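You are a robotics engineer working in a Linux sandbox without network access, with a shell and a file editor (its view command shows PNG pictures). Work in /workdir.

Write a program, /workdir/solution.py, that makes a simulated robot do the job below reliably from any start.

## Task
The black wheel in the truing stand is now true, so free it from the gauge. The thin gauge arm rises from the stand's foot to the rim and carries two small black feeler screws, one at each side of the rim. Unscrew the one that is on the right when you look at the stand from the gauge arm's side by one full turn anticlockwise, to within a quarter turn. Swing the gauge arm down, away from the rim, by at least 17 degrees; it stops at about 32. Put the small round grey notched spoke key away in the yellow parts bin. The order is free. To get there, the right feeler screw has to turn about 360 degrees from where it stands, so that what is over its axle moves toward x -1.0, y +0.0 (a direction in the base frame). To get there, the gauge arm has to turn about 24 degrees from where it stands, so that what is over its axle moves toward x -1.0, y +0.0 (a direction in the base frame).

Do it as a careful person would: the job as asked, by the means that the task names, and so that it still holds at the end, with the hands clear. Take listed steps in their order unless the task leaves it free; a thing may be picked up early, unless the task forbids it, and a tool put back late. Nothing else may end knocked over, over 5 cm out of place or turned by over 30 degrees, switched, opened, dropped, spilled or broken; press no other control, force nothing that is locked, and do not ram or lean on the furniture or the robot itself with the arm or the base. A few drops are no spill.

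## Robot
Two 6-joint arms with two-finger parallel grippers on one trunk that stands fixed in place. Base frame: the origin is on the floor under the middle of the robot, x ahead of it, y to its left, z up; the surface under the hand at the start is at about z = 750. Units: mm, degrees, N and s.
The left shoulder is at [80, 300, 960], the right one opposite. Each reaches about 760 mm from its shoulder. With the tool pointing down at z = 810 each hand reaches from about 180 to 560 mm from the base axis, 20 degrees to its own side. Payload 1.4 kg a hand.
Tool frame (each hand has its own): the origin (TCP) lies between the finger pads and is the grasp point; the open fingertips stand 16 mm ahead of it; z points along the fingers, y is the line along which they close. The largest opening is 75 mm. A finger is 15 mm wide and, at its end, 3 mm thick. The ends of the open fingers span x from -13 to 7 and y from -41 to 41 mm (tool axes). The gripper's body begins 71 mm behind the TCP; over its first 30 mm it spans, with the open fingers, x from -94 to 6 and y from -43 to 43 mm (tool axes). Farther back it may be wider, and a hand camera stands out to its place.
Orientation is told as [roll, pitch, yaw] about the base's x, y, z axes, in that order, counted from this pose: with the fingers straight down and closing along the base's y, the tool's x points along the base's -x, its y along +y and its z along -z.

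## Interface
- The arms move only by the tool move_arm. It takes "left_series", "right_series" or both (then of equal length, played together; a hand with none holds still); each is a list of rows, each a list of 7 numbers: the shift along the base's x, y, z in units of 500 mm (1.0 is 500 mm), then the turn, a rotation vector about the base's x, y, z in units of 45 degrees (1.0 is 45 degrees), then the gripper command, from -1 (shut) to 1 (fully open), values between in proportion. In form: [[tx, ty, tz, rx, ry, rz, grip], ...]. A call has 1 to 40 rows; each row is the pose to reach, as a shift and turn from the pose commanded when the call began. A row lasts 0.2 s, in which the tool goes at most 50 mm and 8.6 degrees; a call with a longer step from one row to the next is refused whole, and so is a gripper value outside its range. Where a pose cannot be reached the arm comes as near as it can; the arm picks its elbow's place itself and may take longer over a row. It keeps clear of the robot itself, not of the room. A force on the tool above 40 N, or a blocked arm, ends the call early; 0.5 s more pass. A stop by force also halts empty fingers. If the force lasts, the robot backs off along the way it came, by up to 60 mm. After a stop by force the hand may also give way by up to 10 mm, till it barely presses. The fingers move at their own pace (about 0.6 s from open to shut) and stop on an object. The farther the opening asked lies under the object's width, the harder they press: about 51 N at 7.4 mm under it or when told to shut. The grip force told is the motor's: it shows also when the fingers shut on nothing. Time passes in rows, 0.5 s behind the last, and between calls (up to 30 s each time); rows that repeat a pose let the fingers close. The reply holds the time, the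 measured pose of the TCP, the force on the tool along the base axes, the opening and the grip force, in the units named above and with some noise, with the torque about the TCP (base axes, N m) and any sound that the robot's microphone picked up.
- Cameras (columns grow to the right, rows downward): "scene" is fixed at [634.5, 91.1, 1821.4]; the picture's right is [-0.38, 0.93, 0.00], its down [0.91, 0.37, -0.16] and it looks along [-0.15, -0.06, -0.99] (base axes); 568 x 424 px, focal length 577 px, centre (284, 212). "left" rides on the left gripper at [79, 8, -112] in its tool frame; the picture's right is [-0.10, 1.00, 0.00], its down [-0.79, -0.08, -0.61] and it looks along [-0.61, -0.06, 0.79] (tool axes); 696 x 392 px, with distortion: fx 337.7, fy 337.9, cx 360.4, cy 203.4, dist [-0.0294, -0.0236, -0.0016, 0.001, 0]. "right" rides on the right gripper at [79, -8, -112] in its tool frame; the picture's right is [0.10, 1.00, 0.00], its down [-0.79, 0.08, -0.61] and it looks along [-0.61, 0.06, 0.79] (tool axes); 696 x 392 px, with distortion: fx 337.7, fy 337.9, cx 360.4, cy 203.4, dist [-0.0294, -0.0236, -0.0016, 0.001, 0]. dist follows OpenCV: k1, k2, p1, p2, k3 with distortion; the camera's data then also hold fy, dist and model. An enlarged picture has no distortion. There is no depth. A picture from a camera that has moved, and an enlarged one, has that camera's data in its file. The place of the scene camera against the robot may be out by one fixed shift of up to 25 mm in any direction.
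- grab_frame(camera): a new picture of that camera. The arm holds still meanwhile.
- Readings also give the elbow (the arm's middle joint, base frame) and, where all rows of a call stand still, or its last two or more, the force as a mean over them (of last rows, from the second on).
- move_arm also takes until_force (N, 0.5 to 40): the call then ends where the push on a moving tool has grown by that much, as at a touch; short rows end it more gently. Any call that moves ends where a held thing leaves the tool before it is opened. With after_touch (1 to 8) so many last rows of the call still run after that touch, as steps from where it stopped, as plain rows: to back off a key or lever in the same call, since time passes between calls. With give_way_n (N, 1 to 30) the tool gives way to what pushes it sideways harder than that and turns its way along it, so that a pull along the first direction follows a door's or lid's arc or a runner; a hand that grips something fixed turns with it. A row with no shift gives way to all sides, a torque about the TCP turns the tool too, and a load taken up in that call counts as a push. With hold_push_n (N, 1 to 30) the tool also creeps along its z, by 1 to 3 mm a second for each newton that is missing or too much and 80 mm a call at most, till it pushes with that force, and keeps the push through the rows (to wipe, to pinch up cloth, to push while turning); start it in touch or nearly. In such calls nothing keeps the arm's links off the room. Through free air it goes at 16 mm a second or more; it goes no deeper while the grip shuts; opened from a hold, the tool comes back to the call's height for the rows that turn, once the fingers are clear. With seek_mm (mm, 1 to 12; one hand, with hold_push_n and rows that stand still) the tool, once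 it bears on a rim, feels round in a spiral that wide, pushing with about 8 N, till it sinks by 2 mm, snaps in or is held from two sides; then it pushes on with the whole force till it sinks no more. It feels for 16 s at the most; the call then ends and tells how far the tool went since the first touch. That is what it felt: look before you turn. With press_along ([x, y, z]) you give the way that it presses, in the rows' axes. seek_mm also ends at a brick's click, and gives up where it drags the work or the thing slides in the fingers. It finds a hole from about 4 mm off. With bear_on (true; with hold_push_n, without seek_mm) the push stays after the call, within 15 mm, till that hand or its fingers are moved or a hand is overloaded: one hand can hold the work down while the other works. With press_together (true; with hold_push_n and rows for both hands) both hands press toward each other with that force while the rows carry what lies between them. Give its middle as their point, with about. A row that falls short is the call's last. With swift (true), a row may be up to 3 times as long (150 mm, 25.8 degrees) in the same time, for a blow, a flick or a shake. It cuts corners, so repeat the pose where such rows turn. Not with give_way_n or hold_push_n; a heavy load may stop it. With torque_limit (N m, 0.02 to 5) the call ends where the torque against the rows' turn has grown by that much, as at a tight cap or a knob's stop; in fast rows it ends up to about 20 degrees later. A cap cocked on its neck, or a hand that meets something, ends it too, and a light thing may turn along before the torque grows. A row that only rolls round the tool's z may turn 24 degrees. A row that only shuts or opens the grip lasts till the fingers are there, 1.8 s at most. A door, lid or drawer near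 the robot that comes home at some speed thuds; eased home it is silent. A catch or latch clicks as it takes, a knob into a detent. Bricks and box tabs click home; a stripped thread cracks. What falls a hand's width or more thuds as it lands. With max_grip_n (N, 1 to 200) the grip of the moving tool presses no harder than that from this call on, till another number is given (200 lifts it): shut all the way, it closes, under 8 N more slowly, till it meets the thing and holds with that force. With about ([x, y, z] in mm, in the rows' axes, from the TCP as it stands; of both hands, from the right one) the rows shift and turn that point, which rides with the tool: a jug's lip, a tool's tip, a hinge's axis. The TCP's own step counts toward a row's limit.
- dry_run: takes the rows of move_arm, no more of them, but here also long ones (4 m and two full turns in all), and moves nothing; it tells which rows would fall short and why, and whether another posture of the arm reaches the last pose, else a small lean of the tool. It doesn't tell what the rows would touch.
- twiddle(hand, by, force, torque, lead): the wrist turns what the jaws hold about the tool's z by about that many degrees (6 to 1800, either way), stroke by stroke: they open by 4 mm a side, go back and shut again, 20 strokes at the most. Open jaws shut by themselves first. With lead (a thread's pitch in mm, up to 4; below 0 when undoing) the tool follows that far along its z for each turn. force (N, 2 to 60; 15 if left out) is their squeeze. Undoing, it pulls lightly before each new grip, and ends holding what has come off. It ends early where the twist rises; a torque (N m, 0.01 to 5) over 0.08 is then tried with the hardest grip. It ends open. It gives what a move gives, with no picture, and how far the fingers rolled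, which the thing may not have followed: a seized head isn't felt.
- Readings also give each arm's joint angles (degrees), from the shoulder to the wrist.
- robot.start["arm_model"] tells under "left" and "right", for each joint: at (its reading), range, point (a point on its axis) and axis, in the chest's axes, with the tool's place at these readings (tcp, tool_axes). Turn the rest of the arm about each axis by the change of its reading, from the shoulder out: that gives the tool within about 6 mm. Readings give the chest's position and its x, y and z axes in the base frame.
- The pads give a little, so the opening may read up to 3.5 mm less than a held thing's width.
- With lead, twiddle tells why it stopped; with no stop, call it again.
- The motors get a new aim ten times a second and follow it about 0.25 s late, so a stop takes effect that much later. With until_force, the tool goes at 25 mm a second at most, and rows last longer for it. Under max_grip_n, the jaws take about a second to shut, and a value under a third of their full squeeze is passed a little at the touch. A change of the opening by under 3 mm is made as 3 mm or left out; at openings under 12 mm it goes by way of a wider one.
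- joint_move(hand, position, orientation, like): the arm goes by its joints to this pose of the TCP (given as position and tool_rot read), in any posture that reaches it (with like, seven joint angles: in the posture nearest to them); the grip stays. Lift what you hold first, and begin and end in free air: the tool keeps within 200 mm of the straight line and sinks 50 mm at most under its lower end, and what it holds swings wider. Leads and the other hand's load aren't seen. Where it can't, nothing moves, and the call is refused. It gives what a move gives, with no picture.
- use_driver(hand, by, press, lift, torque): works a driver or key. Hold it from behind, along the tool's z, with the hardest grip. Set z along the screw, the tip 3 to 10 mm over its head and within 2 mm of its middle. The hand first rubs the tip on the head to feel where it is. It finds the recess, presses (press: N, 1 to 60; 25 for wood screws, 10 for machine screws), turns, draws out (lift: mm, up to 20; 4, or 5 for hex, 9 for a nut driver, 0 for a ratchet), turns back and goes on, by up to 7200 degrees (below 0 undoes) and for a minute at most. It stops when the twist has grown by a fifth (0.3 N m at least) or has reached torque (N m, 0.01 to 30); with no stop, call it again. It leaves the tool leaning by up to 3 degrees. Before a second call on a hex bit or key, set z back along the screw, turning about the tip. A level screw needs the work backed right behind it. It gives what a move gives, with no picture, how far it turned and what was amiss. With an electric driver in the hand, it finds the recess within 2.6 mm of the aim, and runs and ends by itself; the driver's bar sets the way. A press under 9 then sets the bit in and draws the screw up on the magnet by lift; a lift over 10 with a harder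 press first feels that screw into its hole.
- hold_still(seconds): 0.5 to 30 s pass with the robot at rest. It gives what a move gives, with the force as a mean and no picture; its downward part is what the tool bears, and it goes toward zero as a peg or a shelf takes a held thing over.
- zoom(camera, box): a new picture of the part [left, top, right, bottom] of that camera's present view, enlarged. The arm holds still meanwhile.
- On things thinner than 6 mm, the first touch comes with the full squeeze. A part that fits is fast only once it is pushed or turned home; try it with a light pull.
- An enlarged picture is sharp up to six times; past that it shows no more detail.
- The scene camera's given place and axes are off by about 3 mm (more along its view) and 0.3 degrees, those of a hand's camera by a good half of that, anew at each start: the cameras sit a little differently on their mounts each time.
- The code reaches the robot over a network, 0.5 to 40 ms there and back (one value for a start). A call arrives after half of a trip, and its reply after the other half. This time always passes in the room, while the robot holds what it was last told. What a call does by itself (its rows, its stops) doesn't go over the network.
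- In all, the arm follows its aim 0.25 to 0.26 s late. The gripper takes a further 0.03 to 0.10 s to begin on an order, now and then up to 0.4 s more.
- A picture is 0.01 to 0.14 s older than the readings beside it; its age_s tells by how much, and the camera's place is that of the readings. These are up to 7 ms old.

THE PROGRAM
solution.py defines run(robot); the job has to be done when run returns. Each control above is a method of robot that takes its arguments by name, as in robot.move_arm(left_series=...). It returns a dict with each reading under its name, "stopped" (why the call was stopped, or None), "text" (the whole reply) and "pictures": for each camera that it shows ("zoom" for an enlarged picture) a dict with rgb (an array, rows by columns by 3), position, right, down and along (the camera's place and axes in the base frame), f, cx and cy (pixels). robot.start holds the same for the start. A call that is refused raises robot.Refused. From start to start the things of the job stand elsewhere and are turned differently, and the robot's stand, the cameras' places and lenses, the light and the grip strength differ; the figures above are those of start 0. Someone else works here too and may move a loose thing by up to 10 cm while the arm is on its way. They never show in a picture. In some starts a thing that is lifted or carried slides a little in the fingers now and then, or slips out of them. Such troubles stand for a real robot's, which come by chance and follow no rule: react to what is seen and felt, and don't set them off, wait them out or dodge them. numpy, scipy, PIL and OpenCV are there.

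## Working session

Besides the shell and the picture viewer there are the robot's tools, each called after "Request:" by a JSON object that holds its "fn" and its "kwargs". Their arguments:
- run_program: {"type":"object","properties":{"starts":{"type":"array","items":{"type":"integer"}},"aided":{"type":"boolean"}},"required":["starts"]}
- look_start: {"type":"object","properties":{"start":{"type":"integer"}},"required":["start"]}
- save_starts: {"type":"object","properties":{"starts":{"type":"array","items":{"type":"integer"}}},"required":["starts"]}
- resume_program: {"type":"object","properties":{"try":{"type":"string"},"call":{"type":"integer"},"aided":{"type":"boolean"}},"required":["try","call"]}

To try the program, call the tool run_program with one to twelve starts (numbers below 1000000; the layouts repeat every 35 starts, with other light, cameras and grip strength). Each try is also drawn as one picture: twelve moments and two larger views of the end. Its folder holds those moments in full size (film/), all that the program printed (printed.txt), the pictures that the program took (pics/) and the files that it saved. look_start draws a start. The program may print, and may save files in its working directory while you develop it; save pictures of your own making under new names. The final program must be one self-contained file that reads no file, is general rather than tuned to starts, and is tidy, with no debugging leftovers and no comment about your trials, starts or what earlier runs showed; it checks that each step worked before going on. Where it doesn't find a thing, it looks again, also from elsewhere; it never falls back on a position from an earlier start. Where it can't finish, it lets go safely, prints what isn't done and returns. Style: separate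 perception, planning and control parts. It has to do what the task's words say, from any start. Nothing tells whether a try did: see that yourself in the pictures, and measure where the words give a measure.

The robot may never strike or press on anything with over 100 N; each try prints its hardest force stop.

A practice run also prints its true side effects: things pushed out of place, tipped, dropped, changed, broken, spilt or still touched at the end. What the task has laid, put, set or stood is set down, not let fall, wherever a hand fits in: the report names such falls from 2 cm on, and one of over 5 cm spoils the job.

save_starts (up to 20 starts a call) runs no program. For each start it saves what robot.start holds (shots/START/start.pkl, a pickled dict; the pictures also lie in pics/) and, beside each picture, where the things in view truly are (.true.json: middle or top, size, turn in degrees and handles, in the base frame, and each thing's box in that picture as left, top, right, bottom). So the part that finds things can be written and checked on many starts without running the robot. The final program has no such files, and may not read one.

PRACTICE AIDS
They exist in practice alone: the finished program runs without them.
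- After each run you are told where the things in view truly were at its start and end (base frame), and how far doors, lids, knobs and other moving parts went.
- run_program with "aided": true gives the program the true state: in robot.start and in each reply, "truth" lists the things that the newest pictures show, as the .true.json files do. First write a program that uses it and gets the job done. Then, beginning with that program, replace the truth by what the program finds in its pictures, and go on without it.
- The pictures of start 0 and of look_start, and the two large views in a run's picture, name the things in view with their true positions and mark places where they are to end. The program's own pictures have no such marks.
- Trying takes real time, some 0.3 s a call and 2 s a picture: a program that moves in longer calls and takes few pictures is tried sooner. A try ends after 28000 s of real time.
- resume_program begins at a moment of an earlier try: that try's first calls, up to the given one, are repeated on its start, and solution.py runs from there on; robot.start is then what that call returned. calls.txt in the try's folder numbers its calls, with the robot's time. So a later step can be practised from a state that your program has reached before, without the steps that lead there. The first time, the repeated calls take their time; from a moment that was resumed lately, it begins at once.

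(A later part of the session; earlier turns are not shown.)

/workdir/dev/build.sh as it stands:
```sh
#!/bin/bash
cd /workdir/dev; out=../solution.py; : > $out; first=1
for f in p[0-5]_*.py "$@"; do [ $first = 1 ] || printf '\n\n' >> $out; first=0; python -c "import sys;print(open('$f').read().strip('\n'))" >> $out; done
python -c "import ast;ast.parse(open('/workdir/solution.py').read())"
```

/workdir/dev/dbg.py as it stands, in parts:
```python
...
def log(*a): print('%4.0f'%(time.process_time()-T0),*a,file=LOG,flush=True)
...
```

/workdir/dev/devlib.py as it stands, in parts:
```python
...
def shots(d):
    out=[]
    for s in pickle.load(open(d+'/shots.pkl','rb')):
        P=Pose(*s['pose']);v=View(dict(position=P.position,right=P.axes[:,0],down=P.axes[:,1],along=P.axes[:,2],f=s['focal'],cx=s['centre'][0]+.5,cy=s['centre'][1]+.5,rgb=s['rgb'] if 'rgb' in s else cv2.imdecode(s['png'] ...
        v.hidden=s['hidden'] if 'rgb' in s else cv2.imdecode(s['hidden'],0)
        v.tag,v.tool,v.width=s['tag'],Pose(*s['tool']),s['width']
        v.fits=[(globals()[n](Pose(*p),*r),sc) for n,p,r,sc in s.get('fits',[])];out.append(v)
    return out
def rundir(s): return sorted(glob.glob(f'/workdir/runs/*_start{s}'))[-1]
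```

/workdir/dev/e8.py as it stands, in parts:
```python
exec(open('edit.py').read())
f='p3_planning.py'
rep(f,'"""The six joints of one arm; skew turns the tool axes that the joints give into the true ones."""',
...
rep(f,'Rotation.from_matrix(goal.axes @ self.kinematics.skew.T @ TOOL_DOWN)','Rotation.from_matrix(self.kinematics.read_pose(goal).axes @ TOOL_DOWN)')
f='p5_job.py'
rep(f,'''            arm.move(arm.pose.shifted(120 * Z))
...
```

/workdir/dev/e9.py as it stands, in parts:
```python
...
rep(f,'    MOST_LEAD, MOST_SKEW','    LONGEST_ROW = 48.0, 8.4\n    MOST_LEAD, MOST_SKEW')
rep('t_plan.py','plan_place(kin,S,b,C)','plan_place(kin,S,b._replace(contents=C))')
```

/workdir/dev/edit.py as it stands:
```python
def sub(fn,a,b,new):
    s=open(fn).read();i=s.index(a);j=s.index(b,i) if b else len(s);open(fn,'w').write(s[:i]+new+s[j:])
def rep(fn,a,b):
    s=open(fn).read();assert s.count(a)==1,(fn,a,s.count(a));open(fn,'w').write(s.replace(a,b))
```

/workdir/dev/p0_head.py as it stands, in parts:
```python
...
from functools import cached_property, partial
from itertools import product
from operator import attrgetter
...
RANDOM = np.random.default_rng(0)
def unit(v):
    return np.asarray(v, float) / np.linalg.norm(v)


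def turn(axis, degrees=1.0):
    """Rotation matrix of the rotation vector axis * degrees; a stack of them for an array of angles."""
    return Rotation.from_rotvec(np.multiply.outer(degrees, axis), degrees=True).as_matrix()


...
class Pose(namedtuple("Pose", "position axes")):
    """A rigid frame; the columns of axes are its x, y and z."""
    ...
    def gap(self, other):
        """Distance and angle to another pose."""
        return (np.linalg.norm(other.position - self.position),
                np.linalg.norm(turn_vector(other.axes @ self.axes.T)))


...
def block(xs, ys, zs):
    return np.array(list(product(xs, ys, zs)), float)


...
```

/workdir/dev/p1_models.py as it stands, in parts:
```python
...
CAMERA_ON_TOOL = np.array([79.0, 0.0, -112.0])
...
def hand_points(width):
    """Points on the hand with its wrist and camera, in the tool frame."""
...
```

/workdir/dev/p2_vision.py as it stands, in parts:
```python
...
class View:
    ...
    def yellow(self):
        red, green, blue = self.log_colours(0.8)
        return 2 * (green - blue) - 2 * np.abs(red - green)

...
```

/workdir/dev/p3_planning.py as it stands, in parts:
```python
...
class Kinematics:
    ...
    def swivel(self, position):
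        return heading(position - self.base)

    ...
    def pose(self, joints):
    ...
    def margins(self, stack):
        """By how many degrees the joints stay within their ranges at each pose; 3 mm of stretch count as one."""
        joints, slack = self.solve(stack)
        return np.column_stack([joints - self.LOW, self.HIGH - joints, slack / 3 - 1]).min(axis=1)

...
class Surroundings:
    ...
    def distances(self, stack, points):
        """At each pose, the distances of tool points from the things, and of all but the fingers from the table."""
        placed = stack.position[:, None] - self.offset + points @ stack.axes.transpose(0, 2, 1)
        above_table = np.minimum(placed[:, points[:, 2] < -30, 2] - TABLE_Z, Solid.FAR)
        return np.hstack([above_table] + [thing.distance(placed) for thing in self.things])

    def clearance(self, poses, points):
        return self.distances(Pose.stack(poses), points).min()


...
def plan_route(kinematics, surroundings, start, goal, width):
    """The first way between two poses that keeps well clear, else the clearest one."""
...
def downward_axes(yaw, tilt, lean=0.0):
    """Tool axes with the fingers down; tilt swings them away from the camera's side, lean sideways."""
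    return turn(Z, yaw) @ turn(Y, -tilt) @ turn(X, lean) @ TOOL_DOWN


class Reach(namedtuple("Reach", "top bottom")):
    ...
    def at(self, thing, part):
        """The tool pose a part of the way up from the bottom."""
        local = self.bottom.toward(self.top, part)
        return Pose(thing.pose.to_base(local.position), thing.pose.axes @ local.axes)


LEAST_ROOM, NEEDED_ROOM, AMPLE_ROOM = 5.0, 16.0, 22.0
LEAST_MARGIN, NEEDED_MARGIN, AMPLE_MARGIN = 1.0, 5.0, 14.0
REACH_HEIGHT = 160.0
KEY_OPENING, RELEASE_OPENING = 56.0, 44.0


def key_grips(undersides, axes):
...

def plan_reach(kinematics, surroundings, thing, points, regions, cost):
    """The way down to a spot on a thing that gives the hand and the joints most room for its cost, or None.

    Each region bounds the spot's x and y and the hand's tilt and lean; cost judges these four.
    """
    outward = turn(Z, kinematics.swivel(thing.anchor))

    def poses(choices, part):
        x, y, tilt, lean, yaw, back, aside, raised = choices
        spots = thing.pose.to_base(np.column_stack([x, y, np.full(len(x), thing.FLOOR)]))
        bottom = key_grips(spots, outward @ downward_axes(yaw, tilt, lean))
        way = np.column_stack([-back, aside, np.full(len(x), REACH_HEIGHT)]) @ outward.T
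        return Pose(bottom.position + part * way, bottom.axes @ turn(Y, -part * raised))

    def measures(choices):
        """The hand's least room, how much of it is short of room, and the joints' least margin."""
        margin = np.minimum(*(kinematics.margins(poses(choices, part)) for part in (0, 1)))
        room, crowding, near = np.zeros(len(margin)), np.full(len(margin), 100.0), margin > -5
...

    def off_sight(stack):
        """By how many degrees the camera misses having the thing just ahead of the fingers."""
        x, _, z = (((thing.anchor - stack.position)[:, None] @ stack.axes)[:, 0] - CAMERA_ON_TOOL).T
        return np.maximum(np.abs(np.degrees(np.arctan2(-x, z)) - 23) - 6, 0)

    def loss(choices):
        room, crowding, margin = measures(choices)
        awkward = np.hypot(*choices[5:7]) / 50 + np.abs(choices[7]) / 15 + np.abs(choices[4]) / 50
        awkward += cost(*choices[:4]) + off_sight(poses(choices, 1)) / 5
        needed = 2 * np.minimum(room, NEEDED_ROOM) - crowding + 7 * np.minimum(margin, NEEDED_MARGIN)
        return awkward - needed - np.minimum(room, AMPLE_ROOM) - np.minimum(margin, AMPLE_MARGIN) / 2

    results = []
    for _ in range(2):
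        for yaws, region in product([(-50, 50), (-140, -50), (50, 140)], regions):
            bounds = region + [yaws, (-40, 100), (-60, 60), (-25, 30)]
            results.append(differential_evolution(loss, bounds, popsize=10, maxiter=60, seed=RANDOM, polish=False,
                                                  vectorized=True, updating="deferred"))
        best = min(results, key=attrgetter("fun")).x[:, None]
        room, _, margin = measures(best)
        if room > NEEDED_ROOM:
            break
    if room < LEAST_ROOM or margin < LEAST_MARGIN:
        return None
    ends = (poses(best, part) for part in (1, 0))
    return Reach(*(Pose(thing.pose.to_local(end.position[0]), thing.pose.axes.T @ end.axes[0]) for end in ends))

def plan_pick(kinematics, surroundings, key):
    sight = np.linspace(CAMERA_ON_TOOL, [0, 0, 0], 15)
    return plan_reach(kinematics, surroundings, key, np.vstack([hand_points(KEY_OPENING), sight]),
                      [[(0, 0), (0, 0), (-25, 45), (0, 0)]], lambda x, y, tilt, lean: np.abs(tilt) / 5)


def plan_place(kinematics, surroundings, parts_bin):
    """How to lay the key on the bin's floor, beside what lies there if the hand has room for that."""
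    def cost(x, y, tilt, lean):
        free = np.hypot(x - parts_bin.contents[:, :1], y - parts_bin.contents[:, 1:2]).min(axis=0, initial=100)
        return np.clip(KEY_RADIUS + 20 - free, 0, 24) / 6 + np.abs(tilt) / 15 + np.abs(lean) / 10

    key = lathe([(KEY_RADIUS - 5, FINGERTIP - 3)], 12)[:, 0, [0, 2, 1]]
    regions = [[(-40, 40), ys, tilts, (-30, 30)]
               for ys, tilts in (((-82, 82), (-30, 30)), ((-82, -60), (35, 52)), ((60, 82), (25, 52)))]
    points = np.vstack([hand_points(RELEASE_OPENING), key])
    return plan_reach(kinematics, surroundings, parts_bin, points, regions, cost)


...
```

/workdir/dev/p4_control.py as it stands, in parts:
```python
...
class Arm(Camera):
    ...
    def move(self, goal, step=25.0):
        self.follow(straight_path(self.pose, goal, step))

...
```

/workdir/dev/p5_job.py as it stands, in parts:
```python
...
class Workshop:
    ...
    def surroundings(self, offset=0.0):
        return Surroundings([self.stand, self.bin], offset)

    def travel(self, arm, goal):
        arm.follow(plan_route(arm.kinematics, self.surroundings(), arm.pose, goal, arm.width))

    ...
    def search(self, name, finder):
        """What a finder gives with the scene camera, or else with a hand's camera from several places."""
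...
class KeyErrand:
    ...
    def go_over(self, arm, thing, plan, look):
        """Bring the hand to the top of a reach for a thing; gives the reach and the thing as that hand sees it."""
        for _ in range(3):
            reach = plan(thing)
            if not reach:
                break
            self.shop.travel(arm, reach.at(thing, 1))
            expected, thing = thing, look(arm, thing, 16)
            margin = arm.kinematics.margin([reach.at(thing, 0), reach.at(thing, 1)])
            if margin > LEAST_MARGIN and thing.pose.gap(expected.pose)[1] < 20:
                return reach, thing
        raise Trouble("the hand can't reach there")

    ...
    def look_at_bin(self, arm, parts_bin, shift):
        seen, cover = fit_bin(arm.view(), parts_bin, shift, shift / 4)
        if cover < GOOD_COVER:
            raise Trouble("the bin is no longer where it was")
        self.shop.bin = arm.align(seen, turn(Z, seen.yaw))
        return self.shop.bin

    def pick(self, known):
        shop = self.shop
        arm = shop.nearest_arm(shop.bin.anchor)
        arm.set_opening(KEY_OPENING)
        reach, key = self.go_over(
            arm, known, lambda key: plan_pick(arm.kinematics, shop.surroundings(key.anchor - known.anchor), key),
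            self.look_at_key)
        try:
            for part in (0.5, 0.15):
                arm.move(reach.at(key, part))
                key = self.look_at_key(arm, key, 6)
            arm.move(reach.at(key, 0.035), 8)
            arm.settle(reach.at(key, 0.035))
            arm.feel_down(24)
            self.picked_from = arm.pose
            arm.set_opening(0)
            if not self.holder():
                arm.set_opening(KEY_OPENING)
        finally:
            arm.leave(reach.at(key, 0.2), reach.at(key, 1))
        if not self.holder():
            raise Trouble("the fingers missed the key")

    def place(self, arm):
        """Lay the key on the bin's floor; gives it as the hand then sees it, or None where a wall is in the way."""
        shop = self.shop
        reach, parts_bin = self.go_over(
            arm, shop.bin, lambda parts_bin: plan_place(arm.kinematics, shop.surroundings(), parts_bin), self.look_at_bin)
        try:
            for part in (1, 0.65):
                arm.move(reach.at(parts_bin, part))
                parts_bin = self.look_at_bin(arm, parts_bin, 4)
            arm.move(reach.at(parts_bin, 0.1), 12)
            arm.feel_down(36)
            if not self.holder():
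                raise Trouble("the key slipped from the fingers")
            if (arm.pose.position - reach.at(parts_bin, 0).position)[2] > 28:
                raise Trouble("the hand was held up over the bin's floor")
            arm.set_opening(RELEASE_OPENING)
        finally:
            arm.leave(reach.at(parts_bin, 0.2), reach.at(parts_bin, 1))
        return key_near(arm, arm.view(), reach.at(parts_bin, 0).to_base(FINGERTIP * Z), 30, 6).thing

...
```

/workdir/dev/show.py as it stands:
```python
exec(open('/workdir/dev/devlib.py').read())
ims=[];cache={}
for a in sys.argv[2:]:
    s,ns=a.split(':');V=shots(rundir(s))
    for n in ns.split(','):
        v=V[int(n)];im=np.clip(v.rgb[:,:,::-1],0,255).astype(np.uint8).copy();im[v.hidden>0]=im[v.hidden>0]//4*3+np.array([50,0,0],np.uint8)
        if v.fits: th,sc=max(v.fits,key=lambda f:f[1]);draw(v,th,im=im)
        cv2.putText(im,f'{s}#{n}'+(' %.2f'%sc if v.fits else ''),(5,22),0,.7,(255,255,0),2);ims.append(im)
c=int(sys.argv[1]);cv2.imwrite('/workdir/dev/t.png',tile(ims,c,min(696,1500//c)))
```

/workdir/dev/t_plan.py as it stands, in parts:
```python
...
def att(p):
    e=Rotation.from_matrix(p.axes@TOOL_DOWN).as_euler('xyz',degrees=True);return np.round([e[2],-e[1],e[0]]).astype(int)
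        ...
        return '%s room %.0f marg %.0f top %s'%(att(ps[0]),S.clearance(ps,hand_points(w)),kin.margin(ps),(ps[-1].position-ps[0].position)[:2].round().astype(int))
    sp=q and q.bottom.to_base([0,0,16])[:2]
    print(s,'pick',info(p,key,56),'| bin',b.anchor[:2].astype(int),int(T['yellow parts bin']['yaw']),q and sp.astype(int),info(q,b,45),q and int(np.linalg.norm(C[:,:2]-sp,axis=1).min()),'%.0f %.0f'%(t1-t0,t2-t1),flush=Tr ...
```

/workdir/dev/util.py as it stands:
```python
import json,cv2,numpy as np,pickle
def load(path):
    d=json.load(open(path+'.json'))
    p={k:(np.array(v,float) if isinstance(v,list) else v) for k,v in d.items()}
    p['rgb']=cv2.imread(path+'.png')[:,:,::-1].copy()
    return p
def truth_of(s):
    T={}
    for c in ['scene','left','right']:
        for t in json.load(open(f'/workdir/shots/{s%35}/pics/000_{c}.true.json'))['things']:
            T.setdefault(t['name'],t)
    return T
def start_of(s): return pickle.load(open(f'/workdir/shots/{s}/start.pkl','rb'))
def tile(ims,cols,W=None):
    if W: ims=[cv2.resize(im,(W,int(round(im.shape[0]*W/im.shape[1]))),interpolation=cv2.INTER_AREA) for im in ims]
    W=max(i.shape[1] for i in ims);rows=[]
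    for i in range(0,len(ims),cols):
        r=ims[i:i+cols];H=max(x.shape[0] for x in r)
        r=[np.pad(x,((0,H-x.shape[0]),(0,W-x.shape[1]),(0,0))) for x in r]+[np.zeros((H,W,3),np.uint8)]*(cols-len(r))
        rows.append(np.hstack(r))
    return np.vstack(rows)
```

View /workdir/dev/t.png

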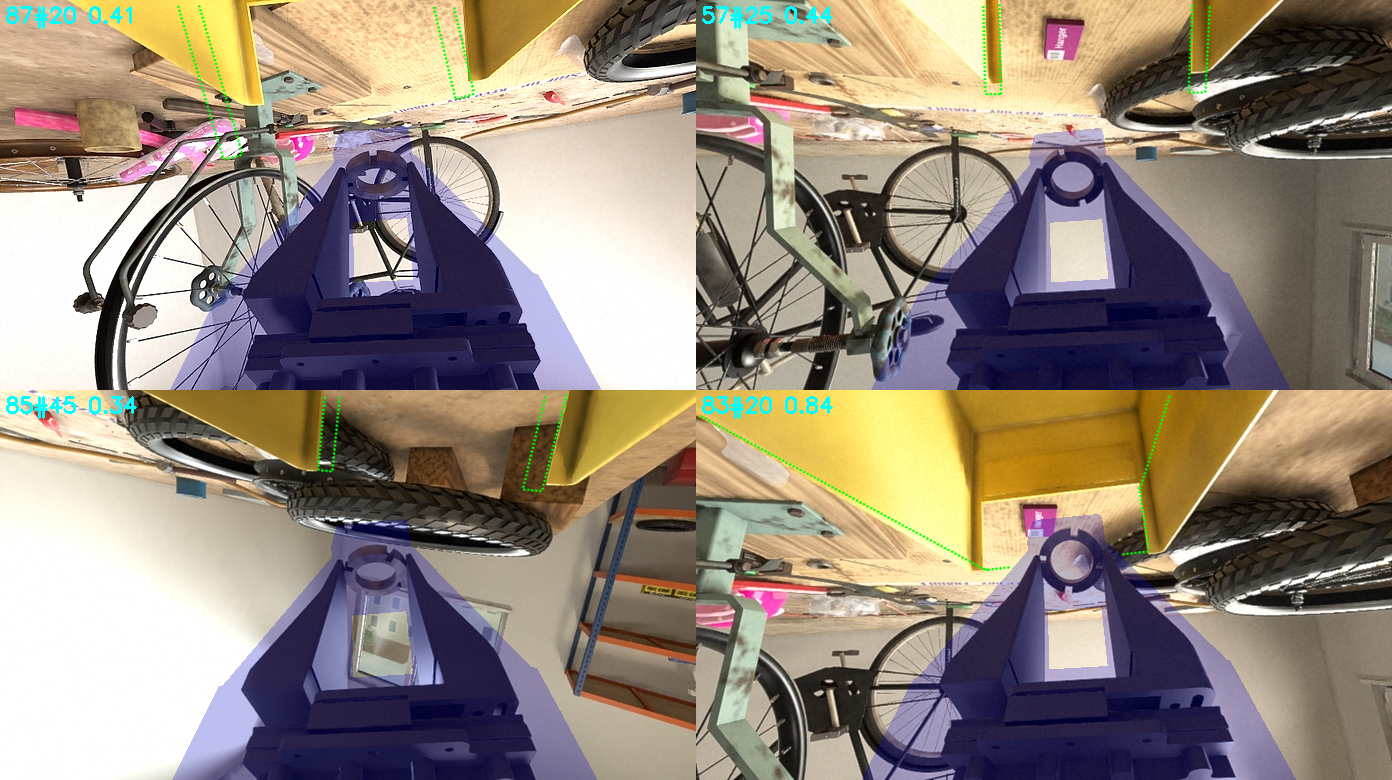

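```bash
cd /workdir/dev; cat > e10.py <<'E'
exec(open('edit.py').read())
f='p3_planning.py'
sub(f,'    def off_sight(stack):','    def loss(','')
rep(f,'off_sight(poses(choices, 1)) / 5','np.minimum(off_sight(poses(choices, 1), thing), 25) / 4')
rep(f,'def plan_reach(','''def off_sight(pose, thing):
    """By how many degrees the hand's camera misses having a thing just ahead of the fingers; also for a stack."""
    x, _, z = (np.einsum("...i,...ij->...j", thing.anchor - pose.position, pose.axes) - CAMERA_ON_TOOL).T
    return np.maximum(np.abs(np.degrees(np.arctan2(-x, z)) - 23) - 6, 0)


def plan_lookout(kinematics, surroundings, top, thing):
    """The pose nearest to the top of a reach from which the hand's camera has a thing in sight."""
    behind = unit(top.axes[:, 0] * [1, 1, 0])
    poses = [Pose(top.position + up * Z + back * behind, top.axes @ turn(Y, pitch))
             for up, back, pitch in product((0, 25, 50), range(0, 250, 25), range(-10, 61, 10))]
    stack = Pose.stack(poses)
    usable = (off_sight(stack, thing) < 5) & (kinematics.margins(stack) > NEEDED_MARGIN - 2)
    usable &= surroundings.distances(stack, hand_points(KEY_OPENING)).min(axis=1) > NEEDED_ROOM
    return min(compress(poses, usable), key=lambda pose: np.dot(top.gap(pose), (1, 2)), default=top)


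def plan_reach(''')
rep('p0_head.py','from itertools import product','from itertools import compress, product')
f='p5_job.py'
rep(f,'''        """Bring the hand to the top of a reach for a thing; gives the reach and the thing as that hand sees it."""
        for _ in range(3):
''','''        """Bring the hand over a thing; gives a reach for it, and the thing as that hand sees it."""
        shop = self.shop
        for _ in range(3):
''')
rep(f,'self.shop.travel(arm, reach.at(thing, 1))','shop.travel(arm, plan_lookout(arm.kinematics, shop.surroundings(), reach.at(thing, 1), thing))')
rep(f,'''        try:
            for part in (1, 0.65):
                arm.move(reach.at(parts_bin, part))
                parts_bin = self.look_at_bin(arm, parts_bin, 4)
''','''        shop.travel(arm, reach.at(parts_bin, 1))
        try:
            for part in (1, 0.65):
                arm.move(reach.at(parts_bin, part))
                if off_sight(arm.pose, parts_bin) < 12:
                    parts_bin = self.look_at_bin(arm, parts_bin, 4)
''')
rep(f,'''            self.look_at_key)
        try:
''','''            self.look_at_key)
        try:
            arm.move(reach.at(key, 1))
''')
rep('t_plan.py','''    sp=q and''','''    for r,th in ((p,key),(q,b)):
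        top=r.at(th,1);L=plan_lookout(kin,S,top,th);route=plan_route(kin,S,L,top,34)
        print('   sight',[int(off_sight(r.at(th,x),th)) for x in (1,.65)],'lookout',(L.position-top.position).astype(int),att(L),int(off_sight(L,th)),'route',len(route),int(S.clearance(route,hand_points(34))),end='')
    print()
    sp=q and''')
E
python e10.py; (python t_plan.py 4 15 17 23 27 9 13   > a.txt &  python t_plan.py 22 26 6 31 3 29 2 0 > b.txt; wait); cut -d'|' -f2 a.txt b.txt
```

```text
   sight [0, 0] lookout [0 0 0] [-131  -21    0] 0 route 1 40   sight [76, 55] lookout [0 0 0] [-115   65   43] 76 route 1 39
 bin [651 309] -2 [ 31 -68] [-91  43  23] room 14 marg 5 top [ -2 -42] 61 0 19
   sight [0, 0] lookout [0 0 0] [-96   9   0] 0 route 1 40   sight [66, 49] lookout [0 0 0] [ 98  67 -35] 66 route 1 28
 bin [646 257] 172 [-29 -79] [ 79  47 -19] room 16 marg 6 top [0 5] 78 0 9
   sight [0, 0] lookout [0 0 0] [-10  17   0] 0 route 1 40   sight [57, 45] lookout [-139   55    0] [-22  20   0] 1 route 10 39
 bin [639 320] 65 [  1 -80] [-22  50   0] room 19 marg 12 top [  8 -12] 70 0 8
   sight [0, 0] lookout [0 0 0] [-22  21   0] 0 route 1 40   sight [0, 0] lookout [0 0 0] [-94 -16  21] 0 route 1 40
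 bin [641 297] -8 [30 20] [-97  -9  21] room 14 marg 5 top [-36   0] 17 0 19
   sight [0, 0] lookout [0 0 0] [-11   7   0] 0 route 1 40   sight [51, 41] lookout [-136   62    0] [-25  21   0] 2 route 6 39
 bin [577 377] 64 [  0 -74] [-25  38   0] room 20 marg 18 top [ 15 -11] 64 1 9
   sight [0, 0] lookout [0 0 0] [-10  11   0] 0 route 1 40   sight [52, 41] lookout [-147  -27    0] [13 21  3] 2 route 6 39
 bin [597 303] 104 [  3 -75] [12 38  3] room 20 marg 14 top [17  1] 65 0 9
   sight [0, 0] lookout [0 0 0] [-123  -18    0] 0 route 1 40   sight [57, 44] lookout [-143  -42    0] [16 18 -1] 1 route 10 39
 bin [614 356] 109 [ -2 -77] [16 42 -1] room 20 marg 13 top [18 -3] 67 1 9
   sight [0, 0] lookout [0 0 0] [-78   0   0] 0 route 1 40   sight [52, 41] lookout [-143  -43    0] [17 23  0] 3 route 6 39
 bin [600 346] 108 [  1 -77] [17 40  0] room 20 marg 14 top [16 -8] 67 1 9
   sight [0, 0] lookout [0 0 0] [-126  -13    0] 0 route 1 40   sight [0, 2] lookout [0 0 0] [-97 -17  16] 0 route 1 39
 bin [617 288] 170 [-26 -40] [-99 -10  16] room 18 marg 6 top [-32 -13] 44 0 9
   sight [0, 0] lookout [0 0 0] [-139  -27    0] 0 route 1 40   sight [0, 5] lookout [0 0 0] [ 95 -14 -14] 0 route 1 40
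 bin [599 269] 6 [ 23 -63] [ 95 -14 -14] room 20 marg 6 top [-22  22] 53 1 8
   sight [0, 0] lookout [0 0 0] [-129  -18    0] 0 route 1 40   sight [44, 37] lookout [-99  -5   0] [ 3 11  0] 4 route 8 39
 bin [548 273] 97 [ -3 -77] [ 3 42  0] room 20 marg 18 top [13 -4] 68 1 8
   sight [0, 0] lookout [0 0 0] [-139  -16    0] 0 route 1 39   sight [0, 0] lookout [0 0 0] [104 -13 -14] 0 route 1 40
 bin [607 276] 17 [ 22 -53] [106  -5 -14] room 21 marg 8 top [-33  48] 43 1 9
   sight [0, 0] lookout [0 0 0] [-74   2   0] 0 route 1 40   sight [0, 0] lookout [0 0 0] [-64   8   0] 0 route 1 40
 bin [499 285] 25 [-1 35] [-64 -13   0] room 22 marg 15 top [-4  8] 24 0 10
   sight [0, 0] lookout [0 0 0] [25 -3  0] 0 route 1 40   sight [0, 0] lookout [0 0 0] [39 -4 -1] 0 route 1 39
 bin [243 595] -51 [  2 -47] [39 -2 -1] room 22 marg 16 top [3 7] 38 0 9
   sight [0, 0] lookout [0 0 0] [-18  13   0] 0 route 1 40   sight [0, 0] lookout [0 0 0] [-3 14  0] 0 route 1 39
 bin [595 295] -94 [  1 -69] [-3  9  0] room 22 marg 14 top [-10   8] 58 0 9
```

```bash
cd /workdir/dev; cat > e11.py <<'E'
exec(open('edit.py').read())
f='p3_planning.py'
sub(f,'    behind = unit(top','    stack = Pose.stack(poses)\n    usable','''    outward = turn(Z, kinematics.swivel(thing.anchor))
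    places = thing.anchor + block(range(-200, 1, 25), (-50, 0, 50), (180, 210)) @ outward.T
    attitudes = [outward @ downward_axes(*angles) for angles in product(range(-90, 91, 30), range(-10, 31, 10))]
    poses = [top] + [Pose(*pair) for pair in product(places, attitudes)]
''')
rep(f,'''        for yaws, region in product([(-50, 50), (-140, -50), (50, 140)], regions):
            bounds = region + [yaws, (-40, 100), (-60, 60), (-25, 30)]
            results.append(differential_evolution(loss, bounds, popsize=10, maxiter=60, seed=RANDOM, polish=False,
                                                  vectorized=True, updating="deferred"))
''','''        results += [differential_evolution(loss, region + WAY_BOUNDS, popsize=10, maxiter=60, seed=RANDOM,
                                           polish=False, vectorized=True, updating="deferred") for region in regions]
''')
rep(f,"and the hand's tilt and lean; cost judges these four.","and the hand's tilt, lean and yaw; cost judges the first four.")
rep(f,'REACH_HEIGHT = 160.0\n','REACH_HEIGHT = 160.0\nYAW_RANGES = [(-50, 50), (-140, -50), (50, 140)]\nWAY_BOUNDS = [(-40, 100), (-60, 60), (-25, 30)]\n')
sub(f,'    return plan_reach(kinematics, surroundings, key,','def plan_place','''    points = np.vstack([hand_points(KEY_OPENING), sight])
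    regions = [[(0, 0), (0, 0), (-25, 45), (0, 0), yaws] for yaws in YAW_RANGES]
    return plan_reach(kinematics, surroundings, key, points, regions, lambda x, y, tilt, lean: np.abs(tilt) / 5)


''')
sub(f,'    regions = [[(-40, 40), ys','    points = np.vstack([hand_points(RELEASE','''    regions = [[(-40, 40), (-82, 82), (-30, 30), (-30, 30), yaws] for yaws in YAW_RANGES]
    regions += [[(-40, 40), end, (30, 52), (-30, 30), YAW_RANGES[0]] for end in ((-82, -60), (60, 82))]
''')
E
python e11.py; (python t_plan.py 4 15 17 23 27 9 13   > a.txt &  python t_plan.py 22 26 6 31 4 15 23 > b.txt; wait); cut -d'|' -f2 a.txt b.txt | sed 's/.*   sight/ sight/' | paste - -; ./build.sh dbg.py
```

```text
 sight [0, 5] lookout [0 0 0] [ 87   1 -25] 0 route 1 40	 bin [651 309] -2 [ 35 -73] [ 87   0 -25] room 11 marg 5 top [-37  -4] 67 0 11
 sight [0, 3] lookout [0 0 0] [-95 -10  24] 0 route 1 39	 bin [646 257] 172 [-33 -43] [-96  -9  24] room 12 marg 5 top [-36   0] 51 0 11
 sight [59, 47] lookout [-153   76    0] [-28  30   0] 4 route 8 39	 bin [639 320] 65 [  4 -79] [-24  49   2] room 20 marg 12 top [14 -4] 69 0 5
 sight [0, 0] lookout [0 0 0] [ 84  16 -22] 0 route 1 40	 bin [641 297] -8 [ 31 -52] [ 81  10 -21] room 14 marg 5 top [-39  -5] 45 0 11
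 sight [46, 38] lookout [-123   19   -1] [-22  10   0] 0 route 9 39	 bin [577 377] 64 [ 14 -77] [-25  38   8] room 19 marg 14 top [ 8 -9] 66 0 4
 sight [51, 41] lookout [-127  -24    0] [ 0 20  0] 4 route 7 39	 bin [597 303] 104 [  0 -77] [14 42  2] room 20 marg 15 top [13  8] 67 0 5
 sight [55, 44] lookout [-126  -32    0] [ 6 20  0] 4 route 9 39	 bin [614 356] 109 [  0 -79] [17 46  1] room 21 marg 16 top [13  6] 69 1 5
 sight [54, 42] lookout [-131   12    0] [ 5 20  0] 4 route 9 39	 bin [600 346] 108 [ -1 -74] [19 39 -1] room 20 marg 14 top [16 14] 65 1 5
 sight [0, 1] lookout [0 0 0] [-98 -16  17] 0 route 1 39	 bin [617 288] 170 [-26 -36] [-100  -10   16] room 17 marg 6 top [-28 -13] 42 0 6
 sight [0, 1] lookout [0 0 0] [ 94 -12 -15] 0 route 1 40	 bin [599 269] 6 [ 24 -56] [ 95  -7 -14] room 20 marg 7 top [-28  33] 46 1 5
 sight [43, 37] lookout [-102  -11    0] [-3 10  0] 3 route 8 39	 bin [548 273] 97 [  0 -77] [ 6 40  0] room 20 marg 18 top [11  4] 66 1 5
 sight [0, 4] lookout [0 0 0] [ 87   0 -26] 0 route 1 40	 bin [651 309] -2 [ 35 -66] [ 86   0 -26] room 11 marg 5 top [-37  -7] 60 0 12
 sight [0, 0] lookout [0 0 0] [-96  -4  25] 0 route 1 40	 bin [646 257] 172 [-34 -33] [-96  -5  25] room 12 marg 5 top [-37   1] 46 0 11
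 sight [0, 0] lookout [0 0 0] [ 85  16 -21] 0 route 1 39	 bin [641 297] -8 [ 31 -54] [ 83  10 -21] room 14 marg 5 top [-41  -6] 47 0 12
```

Request:
{"fn": "run_program", "kwargs": {"starts": [87,57,85,83,107,66]}}

```text
start 87: the program ran to its end; ended at 189 s after 153 calls; force stops 0; side effects: none; picture: runs/016_start87/film.png
truly, at the start (base frame, mm): right feeler screw middle [714.0, -57.0, 1020.0], turned to -0.0 degrees (shut 2160.0, open -1440.0); gauge arm middle [787.0, 3.0, 916.0], turned to 0.5 degrees (shut 0.0, open 32.0); round spoke key middle [545.0, 121.0, 753.0], turned -154.0 degrees; yellow parts bin middle [639.0, 320.0, 812.0], turned 65.0 degrees; axle washer middle [565.0, 316.0, 755.0], turned 65.0 degrees; axle washer middle [602.0, 324.0, 755.0], turned 65.0 degrees; axle washer middle [607.0, 369.0, 755.0], turned 65.0 degrees; axle washer middle [644.0, 331.0, 755.0], turned 65.0 degrees; left feeler screw middle [713.0, 37.0, 1025.0], turned to 0.0 degrees (shut 2160.0, open -1440.0)
truly, at the end (base frame, mm): right feeler screw middle [656.0, -54.0, 940.0], turned to -370.7 degrees (shut 2160.0, open -1440.0); gauge arm middle [764.0, 5.0, 872.0], turned to 22.8 degrees (shut 0.0, open 32.0); round spoke key middle [725.0, 292.0, 757.0], turned -155.0 degrees; yellow parts bin middle [639.0, 320.0, 812.0], turned 65.0 degrees
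truly, parts that move: right feeler screw turns from 2160 (shut) to -1440 (open) degrees: -0 at the start, -370.7 to 0.3 on the way, -370.7 at the end; gauge arm turns from 0 (shut) to 32 (open) degrees: 0.5 at the start, 0.5 to 23.2 on the way, 22.8 at the end; left feeler screw turns from 2160 (shut) to -1440 (open) degrees: 0 at the start, 0 to 0 on the way, 0 at the end; spoke nipple turns from 720 (shut) to -900 (open) degrees: 0 at the start, -40 to 0 on the way, -40 at the end; left handwheel turns from 540 (shut) to -5400 (open) degrees: 0 at the start, 0 to 0 on the way, 0 at the end; spoke nipple turns from 720 (shut) to -900 (open) degrees: -40 at the start, -40 to -40 on the way, -40 at the end; spoke nipple turns from 720 (shut) to -900 (open) degrees: -220 at the start, -220 to -220 on the way, -220 at the end; left axle cup slides from 3 (shut) to -30 (open) mm: 0 at the start, 0 to 0 on the way, 0 at the end
pics 53 cpu 19 []

start 57: the program ran to its end; ended at 268 s after 162 calls; force stops 0; side effects: none; picture: runs/016_start57/film.png
truly, at the start (base frame, mm): right feeler screw middle [664.0, -7.0, 1020.0], turned to -0.0 degrees (shut 2160.0, open -1440.0); gauge arm middle [737.0, 53.0, 916.0], turned to 0.5 degrees (shut 0.0, open 32.0); round spoke key middle [472.0, 197.0, 753.0], turned -125.0 degrees; yellow parts bin middle [600.0, 346.0, 812.0], turned 108.0 degrees; axle washer middle [549.0, 293.0, 755.0], turned 108.0 degrees; axle washer middle [543.0, 359.0, 755.0], turned 108.0 degrees; axle washer middle [570.0, 324.0, 755.0], turned 108.0 degrees; axle washer middle [596.0, 357.0, 755.0], turned 108.0 degrees; left feeler screw middle [663.0, 87.0, 1025.0], turned to 0.0 degrees (shut 2160.0, open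 -1440.0); narrow clear bag middle [744.0, 176.0, 772.0]; spoke nipple middle [680.0, 39.0, 1019.0], turned to -40.0 degrees (shut 720.0, open -900.0); spoke nipple middle [702.0, 44.0, 981.0], turned to -15.0 degrees (shut 720.0, open -900.0); thick cardboard core middle [799.0, -210.0, 787.0], turned -90.0 degrees
truly, at the end (base frame, mm): right feeler screw middle [610.0, -3.0, 947.0], turned to -367.0 degrees (shut 2160.0, open -1440.0); gauge arm middle [716.0, 56.0, 875.0], turned to 21.2 degrees (shut 0.0, open 32.0); round spoke key middle [468.0, 197.0, 753.0], turned -123.0 degrees; yellow parts bin middle [600.0, 346.0, 812.0], turned 108.0 degrees
truly, parts that move: right feeler screw turns from 2160 (shut) to -1440 (open) degrees: -0 at the start, -367 to 1.7 on the way, -367 at the end; gauge arm turns from 0 (shut) to 32 (open) degrees: 0.5 at the start, 0.2 to 22.7 on the way, 21.2 at the end; left feeler screw turns from 2160 (shut) to -1440 (open) degrees: 0 at the start, 0 to 0 on the way, 0 at the end; spoke nipple turns from 720 (shut) to -900 (open) degrees: -40 at the start, -40 to -40 on the way, -40 at the end; spoke nipple turns from 720 (shut) to -900 (open) degrees: -15 at the start, -15 to -15 on the way, -15 at the end; spoke nipple turns from 720 (shut) to -900 (open) degrees: 0 at the start, 0 to 0 on the way, 0 at the end; spoke nipple turns from 720 (shut) to -900 (open) degrees: 0 at the start, 0 to 0 on the way, 0 at the end; spoke nipple turns from 720 (shut) to -900 (open) degrees: 0 at the start, 0 to 0 on the way, 0 at the end
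Not done: the spoke key is not put away (the bin is no longer where it was)
pics 60 cpu 62 ["EXC attempt Trouble('the bin is no longer where it was')", 'EXC attempt Trouble("the hand can\'t reach there")', "EXC attempt Trouble('the bin is no longer where it was')", "EXC attempt Trouble('the bin is no longer where it was')", "EXC attempt Trouble('the bin is no longer where it was')"]

start 85: the program ran to its end; ended at 205 s after 153 calls; force stops 0; side effects: none; picture: runs/016_start85/film.png
truly, at the start (base frame, mm): right feeler screw middle [714.0, -107.0, 1020.0], turned to -0.0 degrees (shut 2160.0, open -1440.0); gauge arm middle [787.0, -47.0, 916.0], turned to 0.5 degrees (shut 0.0, open 32.0); round spoke key middle [508.0, 99.0, 753.0], turned 56.0 degrees; yellow parts bin middle [646.0, 257.0, 812.0], turned 172.0 degrees; axle washer middle [609.0, 212.0, 755.0], turned 172.0 degrees; axle washer middle [634.0, 259.0, 755.0], turned 172.0 degrees; axle washer middle [653.0, 221.0, 755.0], turned 172.0 degrees; axle washer middle [671.0, 188.0, 755.0], turned 172.0 degrees; spoke nipple middle [752.0, -56.0, 981.0], turned to -15.0 degrees (shut 720.0, open -900.0); left feeler screw middle [713.0, -13.0, 1025.0], turned to 0.0 degrees (shut 2160.0, open -1440.0)
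truly, at the end (base frame, mm): right feeler screw middle [652.0, -103.0, 922.0], turned to -371.3 degrees (shut 2160.0, open -1440.0); gauge arm middle [764.0, -43.0, 862.0], turned to 27.2 degrees (shut 0.0, open 32.0); round spoke key middle [678.0, 277.0, 757.0], turned 5.0 degrees; yellow parts bin middle [646.0, 257.0, 812.0], turned 172.0 degrees
truly, parts that move: right feeler screw turns from 2160 (shut) to -1440 (open) degrees: -0 at the start, -371.3 to 1.9 on the way, -371.3 at the end; gauge arm turns from 0 (shut) to 32 (open) degrees: 0.5 at the start, 0.5 to 27.3 on the way, 27.2 at the end; spoke nipple turns from 720 (shut) to -900 (open) degrees: -15 at the start, -15 to -15 on the way, -15 at the end; left feeler screw turns from 2160 (shut) to -1440 (open) degrees: 0 at the start, 0 to 0 on the way, 0 at the end; spoke nipple turns from 720 (shut) to -900 (open) degrees: 0 at the start, 0 to 0 on the way, 0 at the end; spoke nipple turns from 720 (shut) to -900 (open) degrees: 0 at the start, 0 to 0 on the way, 0 at the end; spoke nipple turns from 720 (shut) to -900 (open) degrees: -15 at the start, -15 to -15 on the way, -15 at the end; spoke nipple turns from 720 (shut) to -900 (open) degrees: -55 at the start, -55 to -55 on the way, -55 at the end
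pics 50 cpu 33 []

start 83: the program ran to its end; ended at 200 s after 149 calls; force stops 0; side effects: none; picture: runs/016_start83/film.png
truly, at the start (base frame, mm): right feeler screw middle [664.0, -7.0, 1020.0], turned to -0.0 degrees (shut 2160.0, open -1440.0); gauge arm middle [737.0, 53.0, 916.0], turned to 0.5 degrees (shut 0.0, open 32.0); round spoke key middle [559.0, 202.0, 753.0], turned -99.0 degrees; yellow parts bin middle [614.0, 356.0, 812.0], turned 109.0 degrees; axle washer middle [557.0, 368.0, 755.0], turned 109.0 degrees; axle washer middle [610.0, 367.0, 755.0], turned 109.0 degrees; left feeler screw middle [663.0, 87.0, 1025.0], turned to 0.0 degrees (shut 2160.0, open -1440.0); narrow clear bag middle [744.0, 176.0, 772.0]; spoke nipple middle [702.0, 44.0, 981.0], turned to -15.0 degrees (shut 720.0, open -900.0); thick cardboard core middle [799.0, -210.0, 787.0], turned -90.0 degrees
truly, at the end (base frame, mm): right feeler screw middle [605.0, -3.0, 938.0], turned to -366.7 degrees (shut 2160.0, open -1440.0); gauge arm middle [714.0, 56.0, 871.0], turned to 23.4 degrees (shut 0.0, open 32.0); round spoke key middle [700.0, 388.0, 757.0], turned 42.0 degrees; yellow parts bin middle [614.0, 356.0, 812.0], turned 109.0 degrees
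truly, parts that move: right feeler screw turns from 2160 (shut) to -1440 (open) degrees: -0 at the start, -366.7 to -0 on the way, -366.7 at the end; gauge arm turns from 0 (shut) to 32 (open) degrees: 0.5 at the start, 0.5 to 23.4 on the way, 23.4 at the end; left feeler screw turns from 2160 (shut) to -1440 (open) degrees: 0 at the start, 0 to 0 on the way, 0 at the end; spoke nipple turns from 720 (shut) to -900 (open) degrees: -15 at the start, -15 to -15 on the way, -15 at the end; spoke nipple turns from 720 (shut) to -900 (open) degrees: 0 at the start, 0 to 0 on the way, 0 at the end; spoke nipple turns from 720 (shut) to -900 (open) degrees: -15 at the start, -15 to -15 on the way, -15 at the end; spoke nipple turns from 720 (shut) to -900 (open) degrees: 0 at the start, 0 to 0 on the way, 0 at the end; spoke nipple turns from 720 (shut) to -900 (open) degrees: 0 at the start, 0 to 0 on the way, 0 at the end
pics 47 cpu 29 []

start 107: the simulator could not run this start; take another

start 66: the program ran to its end; ended at 194 s after 160 calls; force stops 0; side effects: none; picture: runs/016_start66/film.png
truly, at the start (base frame, mm): right feeler screw middle [664.0, -57.0, 1020.0], turned to -0.0 degrees (shut 2160.0, open -1440.0); gauge arm middle [737.0, 3.0, 916.0], turned to 0.5 degrees (shut 0.0, open 32.0); round spoke key middle [470.0, 139.0, 753.0], turned -172.0 degrees; yellow parts bin middle [548.0, 273.0, 812.0], turned 97.0 degrees; axle washer middle [488.0, 231.0, 755.0], turned 97.0 degrees; axle washer middle [547.0, 285.0, 755.0], turned 97.0 degrees; left feeler screw middle [663.0, 37.0, 1025.0], turned to 0.0 degrees (shut 2160.0, open -1440.0); narrow clear bag middle [744.0, 126.0, 772.0]; thick cardboard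 core middle [799.0, -260.0, 787.0], turned -90.0 degrees; spoke nipple middle [702.0, -6.0, 981.0], turned to -15.0 degrees (shut 720.0, open -900.0)
truly, at the end (base frame, mm): right feeler screw middle [601.0, -54.0, 930.0], turned to -357.4 degrees (shut 2160.0, open -1440.0); gauge arm middle [712.0, 5.0, 867.0], turned to 25.3 degrees (shut 0.0, open 32.0); round spoke key middle [477.0, 264.0, 757.0], turned -53.0 degrees; yellow parts bin middle [548.0, 273.0, 812.0], turned 97.0 degrees
truly, parts that move: right feeler screw turns from 2160 (shut) to -1440 (open) degrees: -0 at the start, -357.4 to 1.1 on the way, -357.4 at the end; gauge arm turns from 0 (shut) to 32 (open) degrees: 0.5 at the start, 0.5 to 25.3 on the way, 25.3 at the end; left feeler screw turns from 2160 (shut) to -1440 (open) degrees: 0 at the start, 0 to 0 on the way, 0 at the end; spoke nipple turns from 720 (shut) to -900 (open) degrees: -15 at the start, -15 to -15 on the way, -15 at the end; spoke nipple turns from 720 (shut) to -900 (open) degrees: 0 at the start, 0 to 0 on the way, 0 at the end; spoke nipple turns from 720 (shut) to -900 (open) degrees: -15 at the start, -15 to -15 on the way, -15 at the end; spoke nipple turns from 720 (shut) to -900 (open) degrees: 0 at the start, 0 to 0 on the way, 0 at the end; spoke nipple turns from 720 (shut) to -900 (open) degrees: 0 at the start, 0 to 0 on the way, 0 at the end
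pics 58 cpu 26 []
```

```bash
cd /workdir; grep -E "reach|bin |skew|EXC|at \[[56]" runs/016_start57/log.txt | sed -n '/reach \[6/,$p' | head -34 | cut -c1-140; cd dev; python show.py 2 57:$(grep -B1 "EXC attempt Trouble('the bin" ../runs/016_start57/log.txt | grep -o '#[0-9]*' | tr -d '#' | paste -sd,)
```

```text
  17 reach [665.1 354.7 769.2] [16.  48.2  2. ] top [680.2 355.8 929.2] [15.4 57.1  2.4] room 20 margin 14
  17    l t50 20 at [554.5 330.5 933.3] miss [ 3.6 -1.   3.3] 0.8 w 33.1 F [ 1.5 -1.1  2.6]
  18 #25 bin 0.819 [596.4 342.9 734.9] yaw 108.7 d [ -4.4   8.1 -15.1] rot [-0.4  1.6  0.9]
  18 EXC attempt Trouble('the bin is no longer where it was')
  18 #27 bin 0.970 [600.8 334.6 753.6] yaw 107.9 d [-2.3 -3.4  3.6] rot [-0.1  0.2 -1.1]
  23 reach [664.  357.3 769. ] [16.8 47.6  0.9] top [678.5 359.1 929. ] [16.3 62.7  1.3] room 20 margin 17
  24    l t68 22 at [549.3 329.2 927.7] miss [-1.6 -2.3 -2.3] 0.7 w 33.1 F [-14.   -0.3  -4.5]
  24 #28 bin 0.931 [603.6 349.4 699.3] yaw -71.6 d [  2.8  14.8 -50.7] rot [   0.2   -2.8 -179.4]
  24    skew [ 0.7 -5.2 -0.1] anchor [603.  356.7 700. ] in tool [ 24.6  18.2 233.6]
  34 EXC attempt Trouble("the hand can't reach there")
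  34 #30 bin 0.969 [601.  334.9 753.7] yaw 107.9 d [-3.8 -4.2  3.7] rot [-0.1  0.2  0.6]
  40 reach [666.8 356.8 768.7] [18.  49.1 -0.1] top [673.8 362.7 928.7] [18.1 57.2 -0.2] room 20 margin 16
  40    l t96 22 at [552.3 330.1 933.1] miss [ 1.2 -1.5  3.1] 0.6 w 33.1 F [ 5.3 -0.2  2.2]
  41 #31 bin 0.924 [598.4 346.4 694.3] yaw -71.2 d [ -2.6  11.6 -55.7] rot [  -0.5   -7.  -179. ]
  41 EXC attempt Trouble('the bin is no longer where it was')
  41 #33 bin 0.970 [600.8 334.8 753.6] yaw 107.9 d [-2.4 -3.2  3.6] rot [-0.   0.2 -1.1]
  47 reach [664.1 355.8 769.5] [15.7 44.2  0.7] top [680.5 353.  929.5] [15.4 58.4  0.9] room 20 margin 13
  47    l t114 22 at [548.1 330.1 929.8] miss [-2.8 -1.5 -0.2] 1.1 w 33.1 F [-5.  -0.7 -0.8]
  48 #34 bin 0.851 [608.5 344.9 743.2] yaw 108.3 d [ 7.7 10.1 -6.8] rot [-0.3 -0.6  0.5]
  48 EXC attempt Trouble('the bin is no longer where it was')
  48 #36 bin 0.991 [600.8 334.8 753.6] yaw 107.9 d [-2.3 -3.2  3.6] rot [-0.   0.2 -1.1]
  54 reach [664.6 354.6 769.2] [17.9 44.9 -0.1] top [675.9 365.5 929.2] [17.9 55.6 -0.1] room 20 margin 13
  54    l t132 21 at [550.3 380.5 934.7] miss [ 2.6 -1.   4.7] 0.7 w 33.1 F [2.4 0.2 2.1]
  55 #37 bin 0.767 [615.  327.2 713.6] yaw 110.1 d [ 14.2  -7.5 -36.4] rot [-2.2 -1.1  2.3]
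  55 EXC attempt Trouble('the bin is no longer where it was')
  55    skew [ 4.3  3.  -1.5] anchor [ 658.2   -5.9 1025.1] in tool [ 22.1  -1.1 141.1]
  56    skew [ 4.2  2.9 -1.3] anchor [ 657.7   -5.2 1025.7] in tool [-1.6  1.6 57.3]
  56    skew [ 3.9  2.9 -1.6] anchor [ 657.    -5.  1026.2] in tool [ 9.3  0.3 19.4]
  56    r t174 12 at [598.3  -5.9 954.7] miss [ 5.9 -0.9 14.7] 2.9 w 18.5 F [2.7 0.8 4.1]
  56    r t179 1 at [592.9 -19.8 939.5] miss [-0.8  1.  -4.3] 0.7 w 49.4 F [ 4.4  0.9 -2.6]
  57    skew [4.2 2.5 0.1] anchor [599.8  -4.7 946.2] in tool [ 5.8  5.4 16. ]
  57    r t182 10 at [596.6 -23.9 952.8] miss [0.4 0.3 3.2] 0.6 w 49.4 F [-4.6 -0.7  0.4]
  57    skew [ 3.2  3.  -2.5] anchor [602.9  -3.3 946.8] in tool [ 8.7 -0.  20.6]
  57    r t184 3 at [600.1  -8.4 950.8] miss [ 0.7 -0.7 -0.2] 0.4 w 49.4 F [-5.4 -2.9  0. ]
```

View /workdir/dev/t.png

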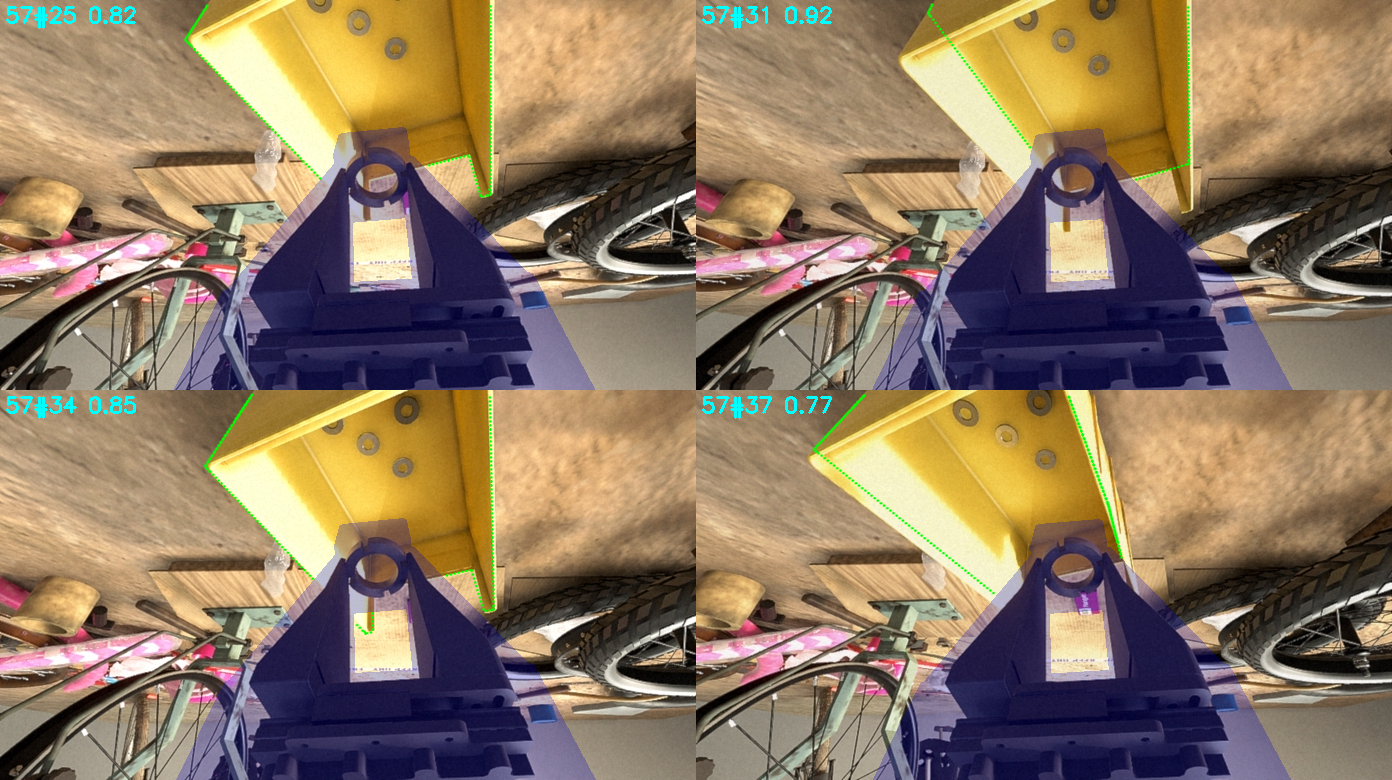

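```bash
cd /workdir/dev; cat > t_gl.py <<'E'
exec(open('/workdir/dev/devlib.py').read())
V=shots(rundir(57));v=V[25]
print([tuple(v.rgb[80,x].astype(int).tolist()) for x in range(215,340,8)])
print(np.round(v.yellow[80,215:340:8],2),np.percentile(v.yellow,15))
ims=[]
for s,n in ((57,25),(57,37),(57,27),(62,28),(87,5),(37,5)):
    v=shots(rundir(s))[n];im=v.rgb[:,:,::-1].astype(np.uint8)//2
    r,g,b=cv2.GaussianBlur(v.rgb,(0,0),.8).transpose(2,0,1)
    im[g>235]=(255,0,0);im[v.is_yellow]=(0,200,200);ims.append(im)
cv2.imwrite('t.png',tile(ims,3,480))
E
python t_gl.py; for d in ../runs/01[3-6]_start*; do s=${d##*start}; python - <<E
import re,json
from util import truth_of
l=[x for x in open('$d/log.txt') if ' bin 0' in x][0]
print($s,l.split()[3],round((float(re.search(r'yaw (\S+)',l)[1])-truth_of($s)['yellow parts bin']['yaw']+180)%360-180),end='; ')
E
done 2>/dev/null
```

```text
[(160, 132, 100), (164, 141, 80), (253, 255, 215), (255, 255, 217), (255, 255, 212), (255, 255, 214), (249, 251, 209), (252, 250, 208), (255, 255, 207), (255, 254, 154), (248, 208, 71), (234, 190, 62), (232, 187, 60), (239, 193, 62), (255, 232, 135), (253, 219, 94)]
[0.1 0.6 0.3 0.3 0.3 0.3 0.3 0.3 0.4 0.9 1.6 1.6 1.6 1.6 0.9 1.3] 0.05788146
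0 0.990 0; 2 0.995 0; 4 0.995 0; 37 0.995 1; 40 0.990 0; 44 0.990 0; 48 0.992 0; 50 0.994 0; 52 0.991 0; 58 0.993 0; 62 0.991 0; 39 0.991 0; 41 0.992 0; 57 0.991 0; 61 0.990 0; 83 0.989 0; 85 0.992 0; 87 0.994 0; 57 0.970 0; 66 0.975 0; 83 0.988 0; 85 0.992 0; 87 0.994 0; 
```

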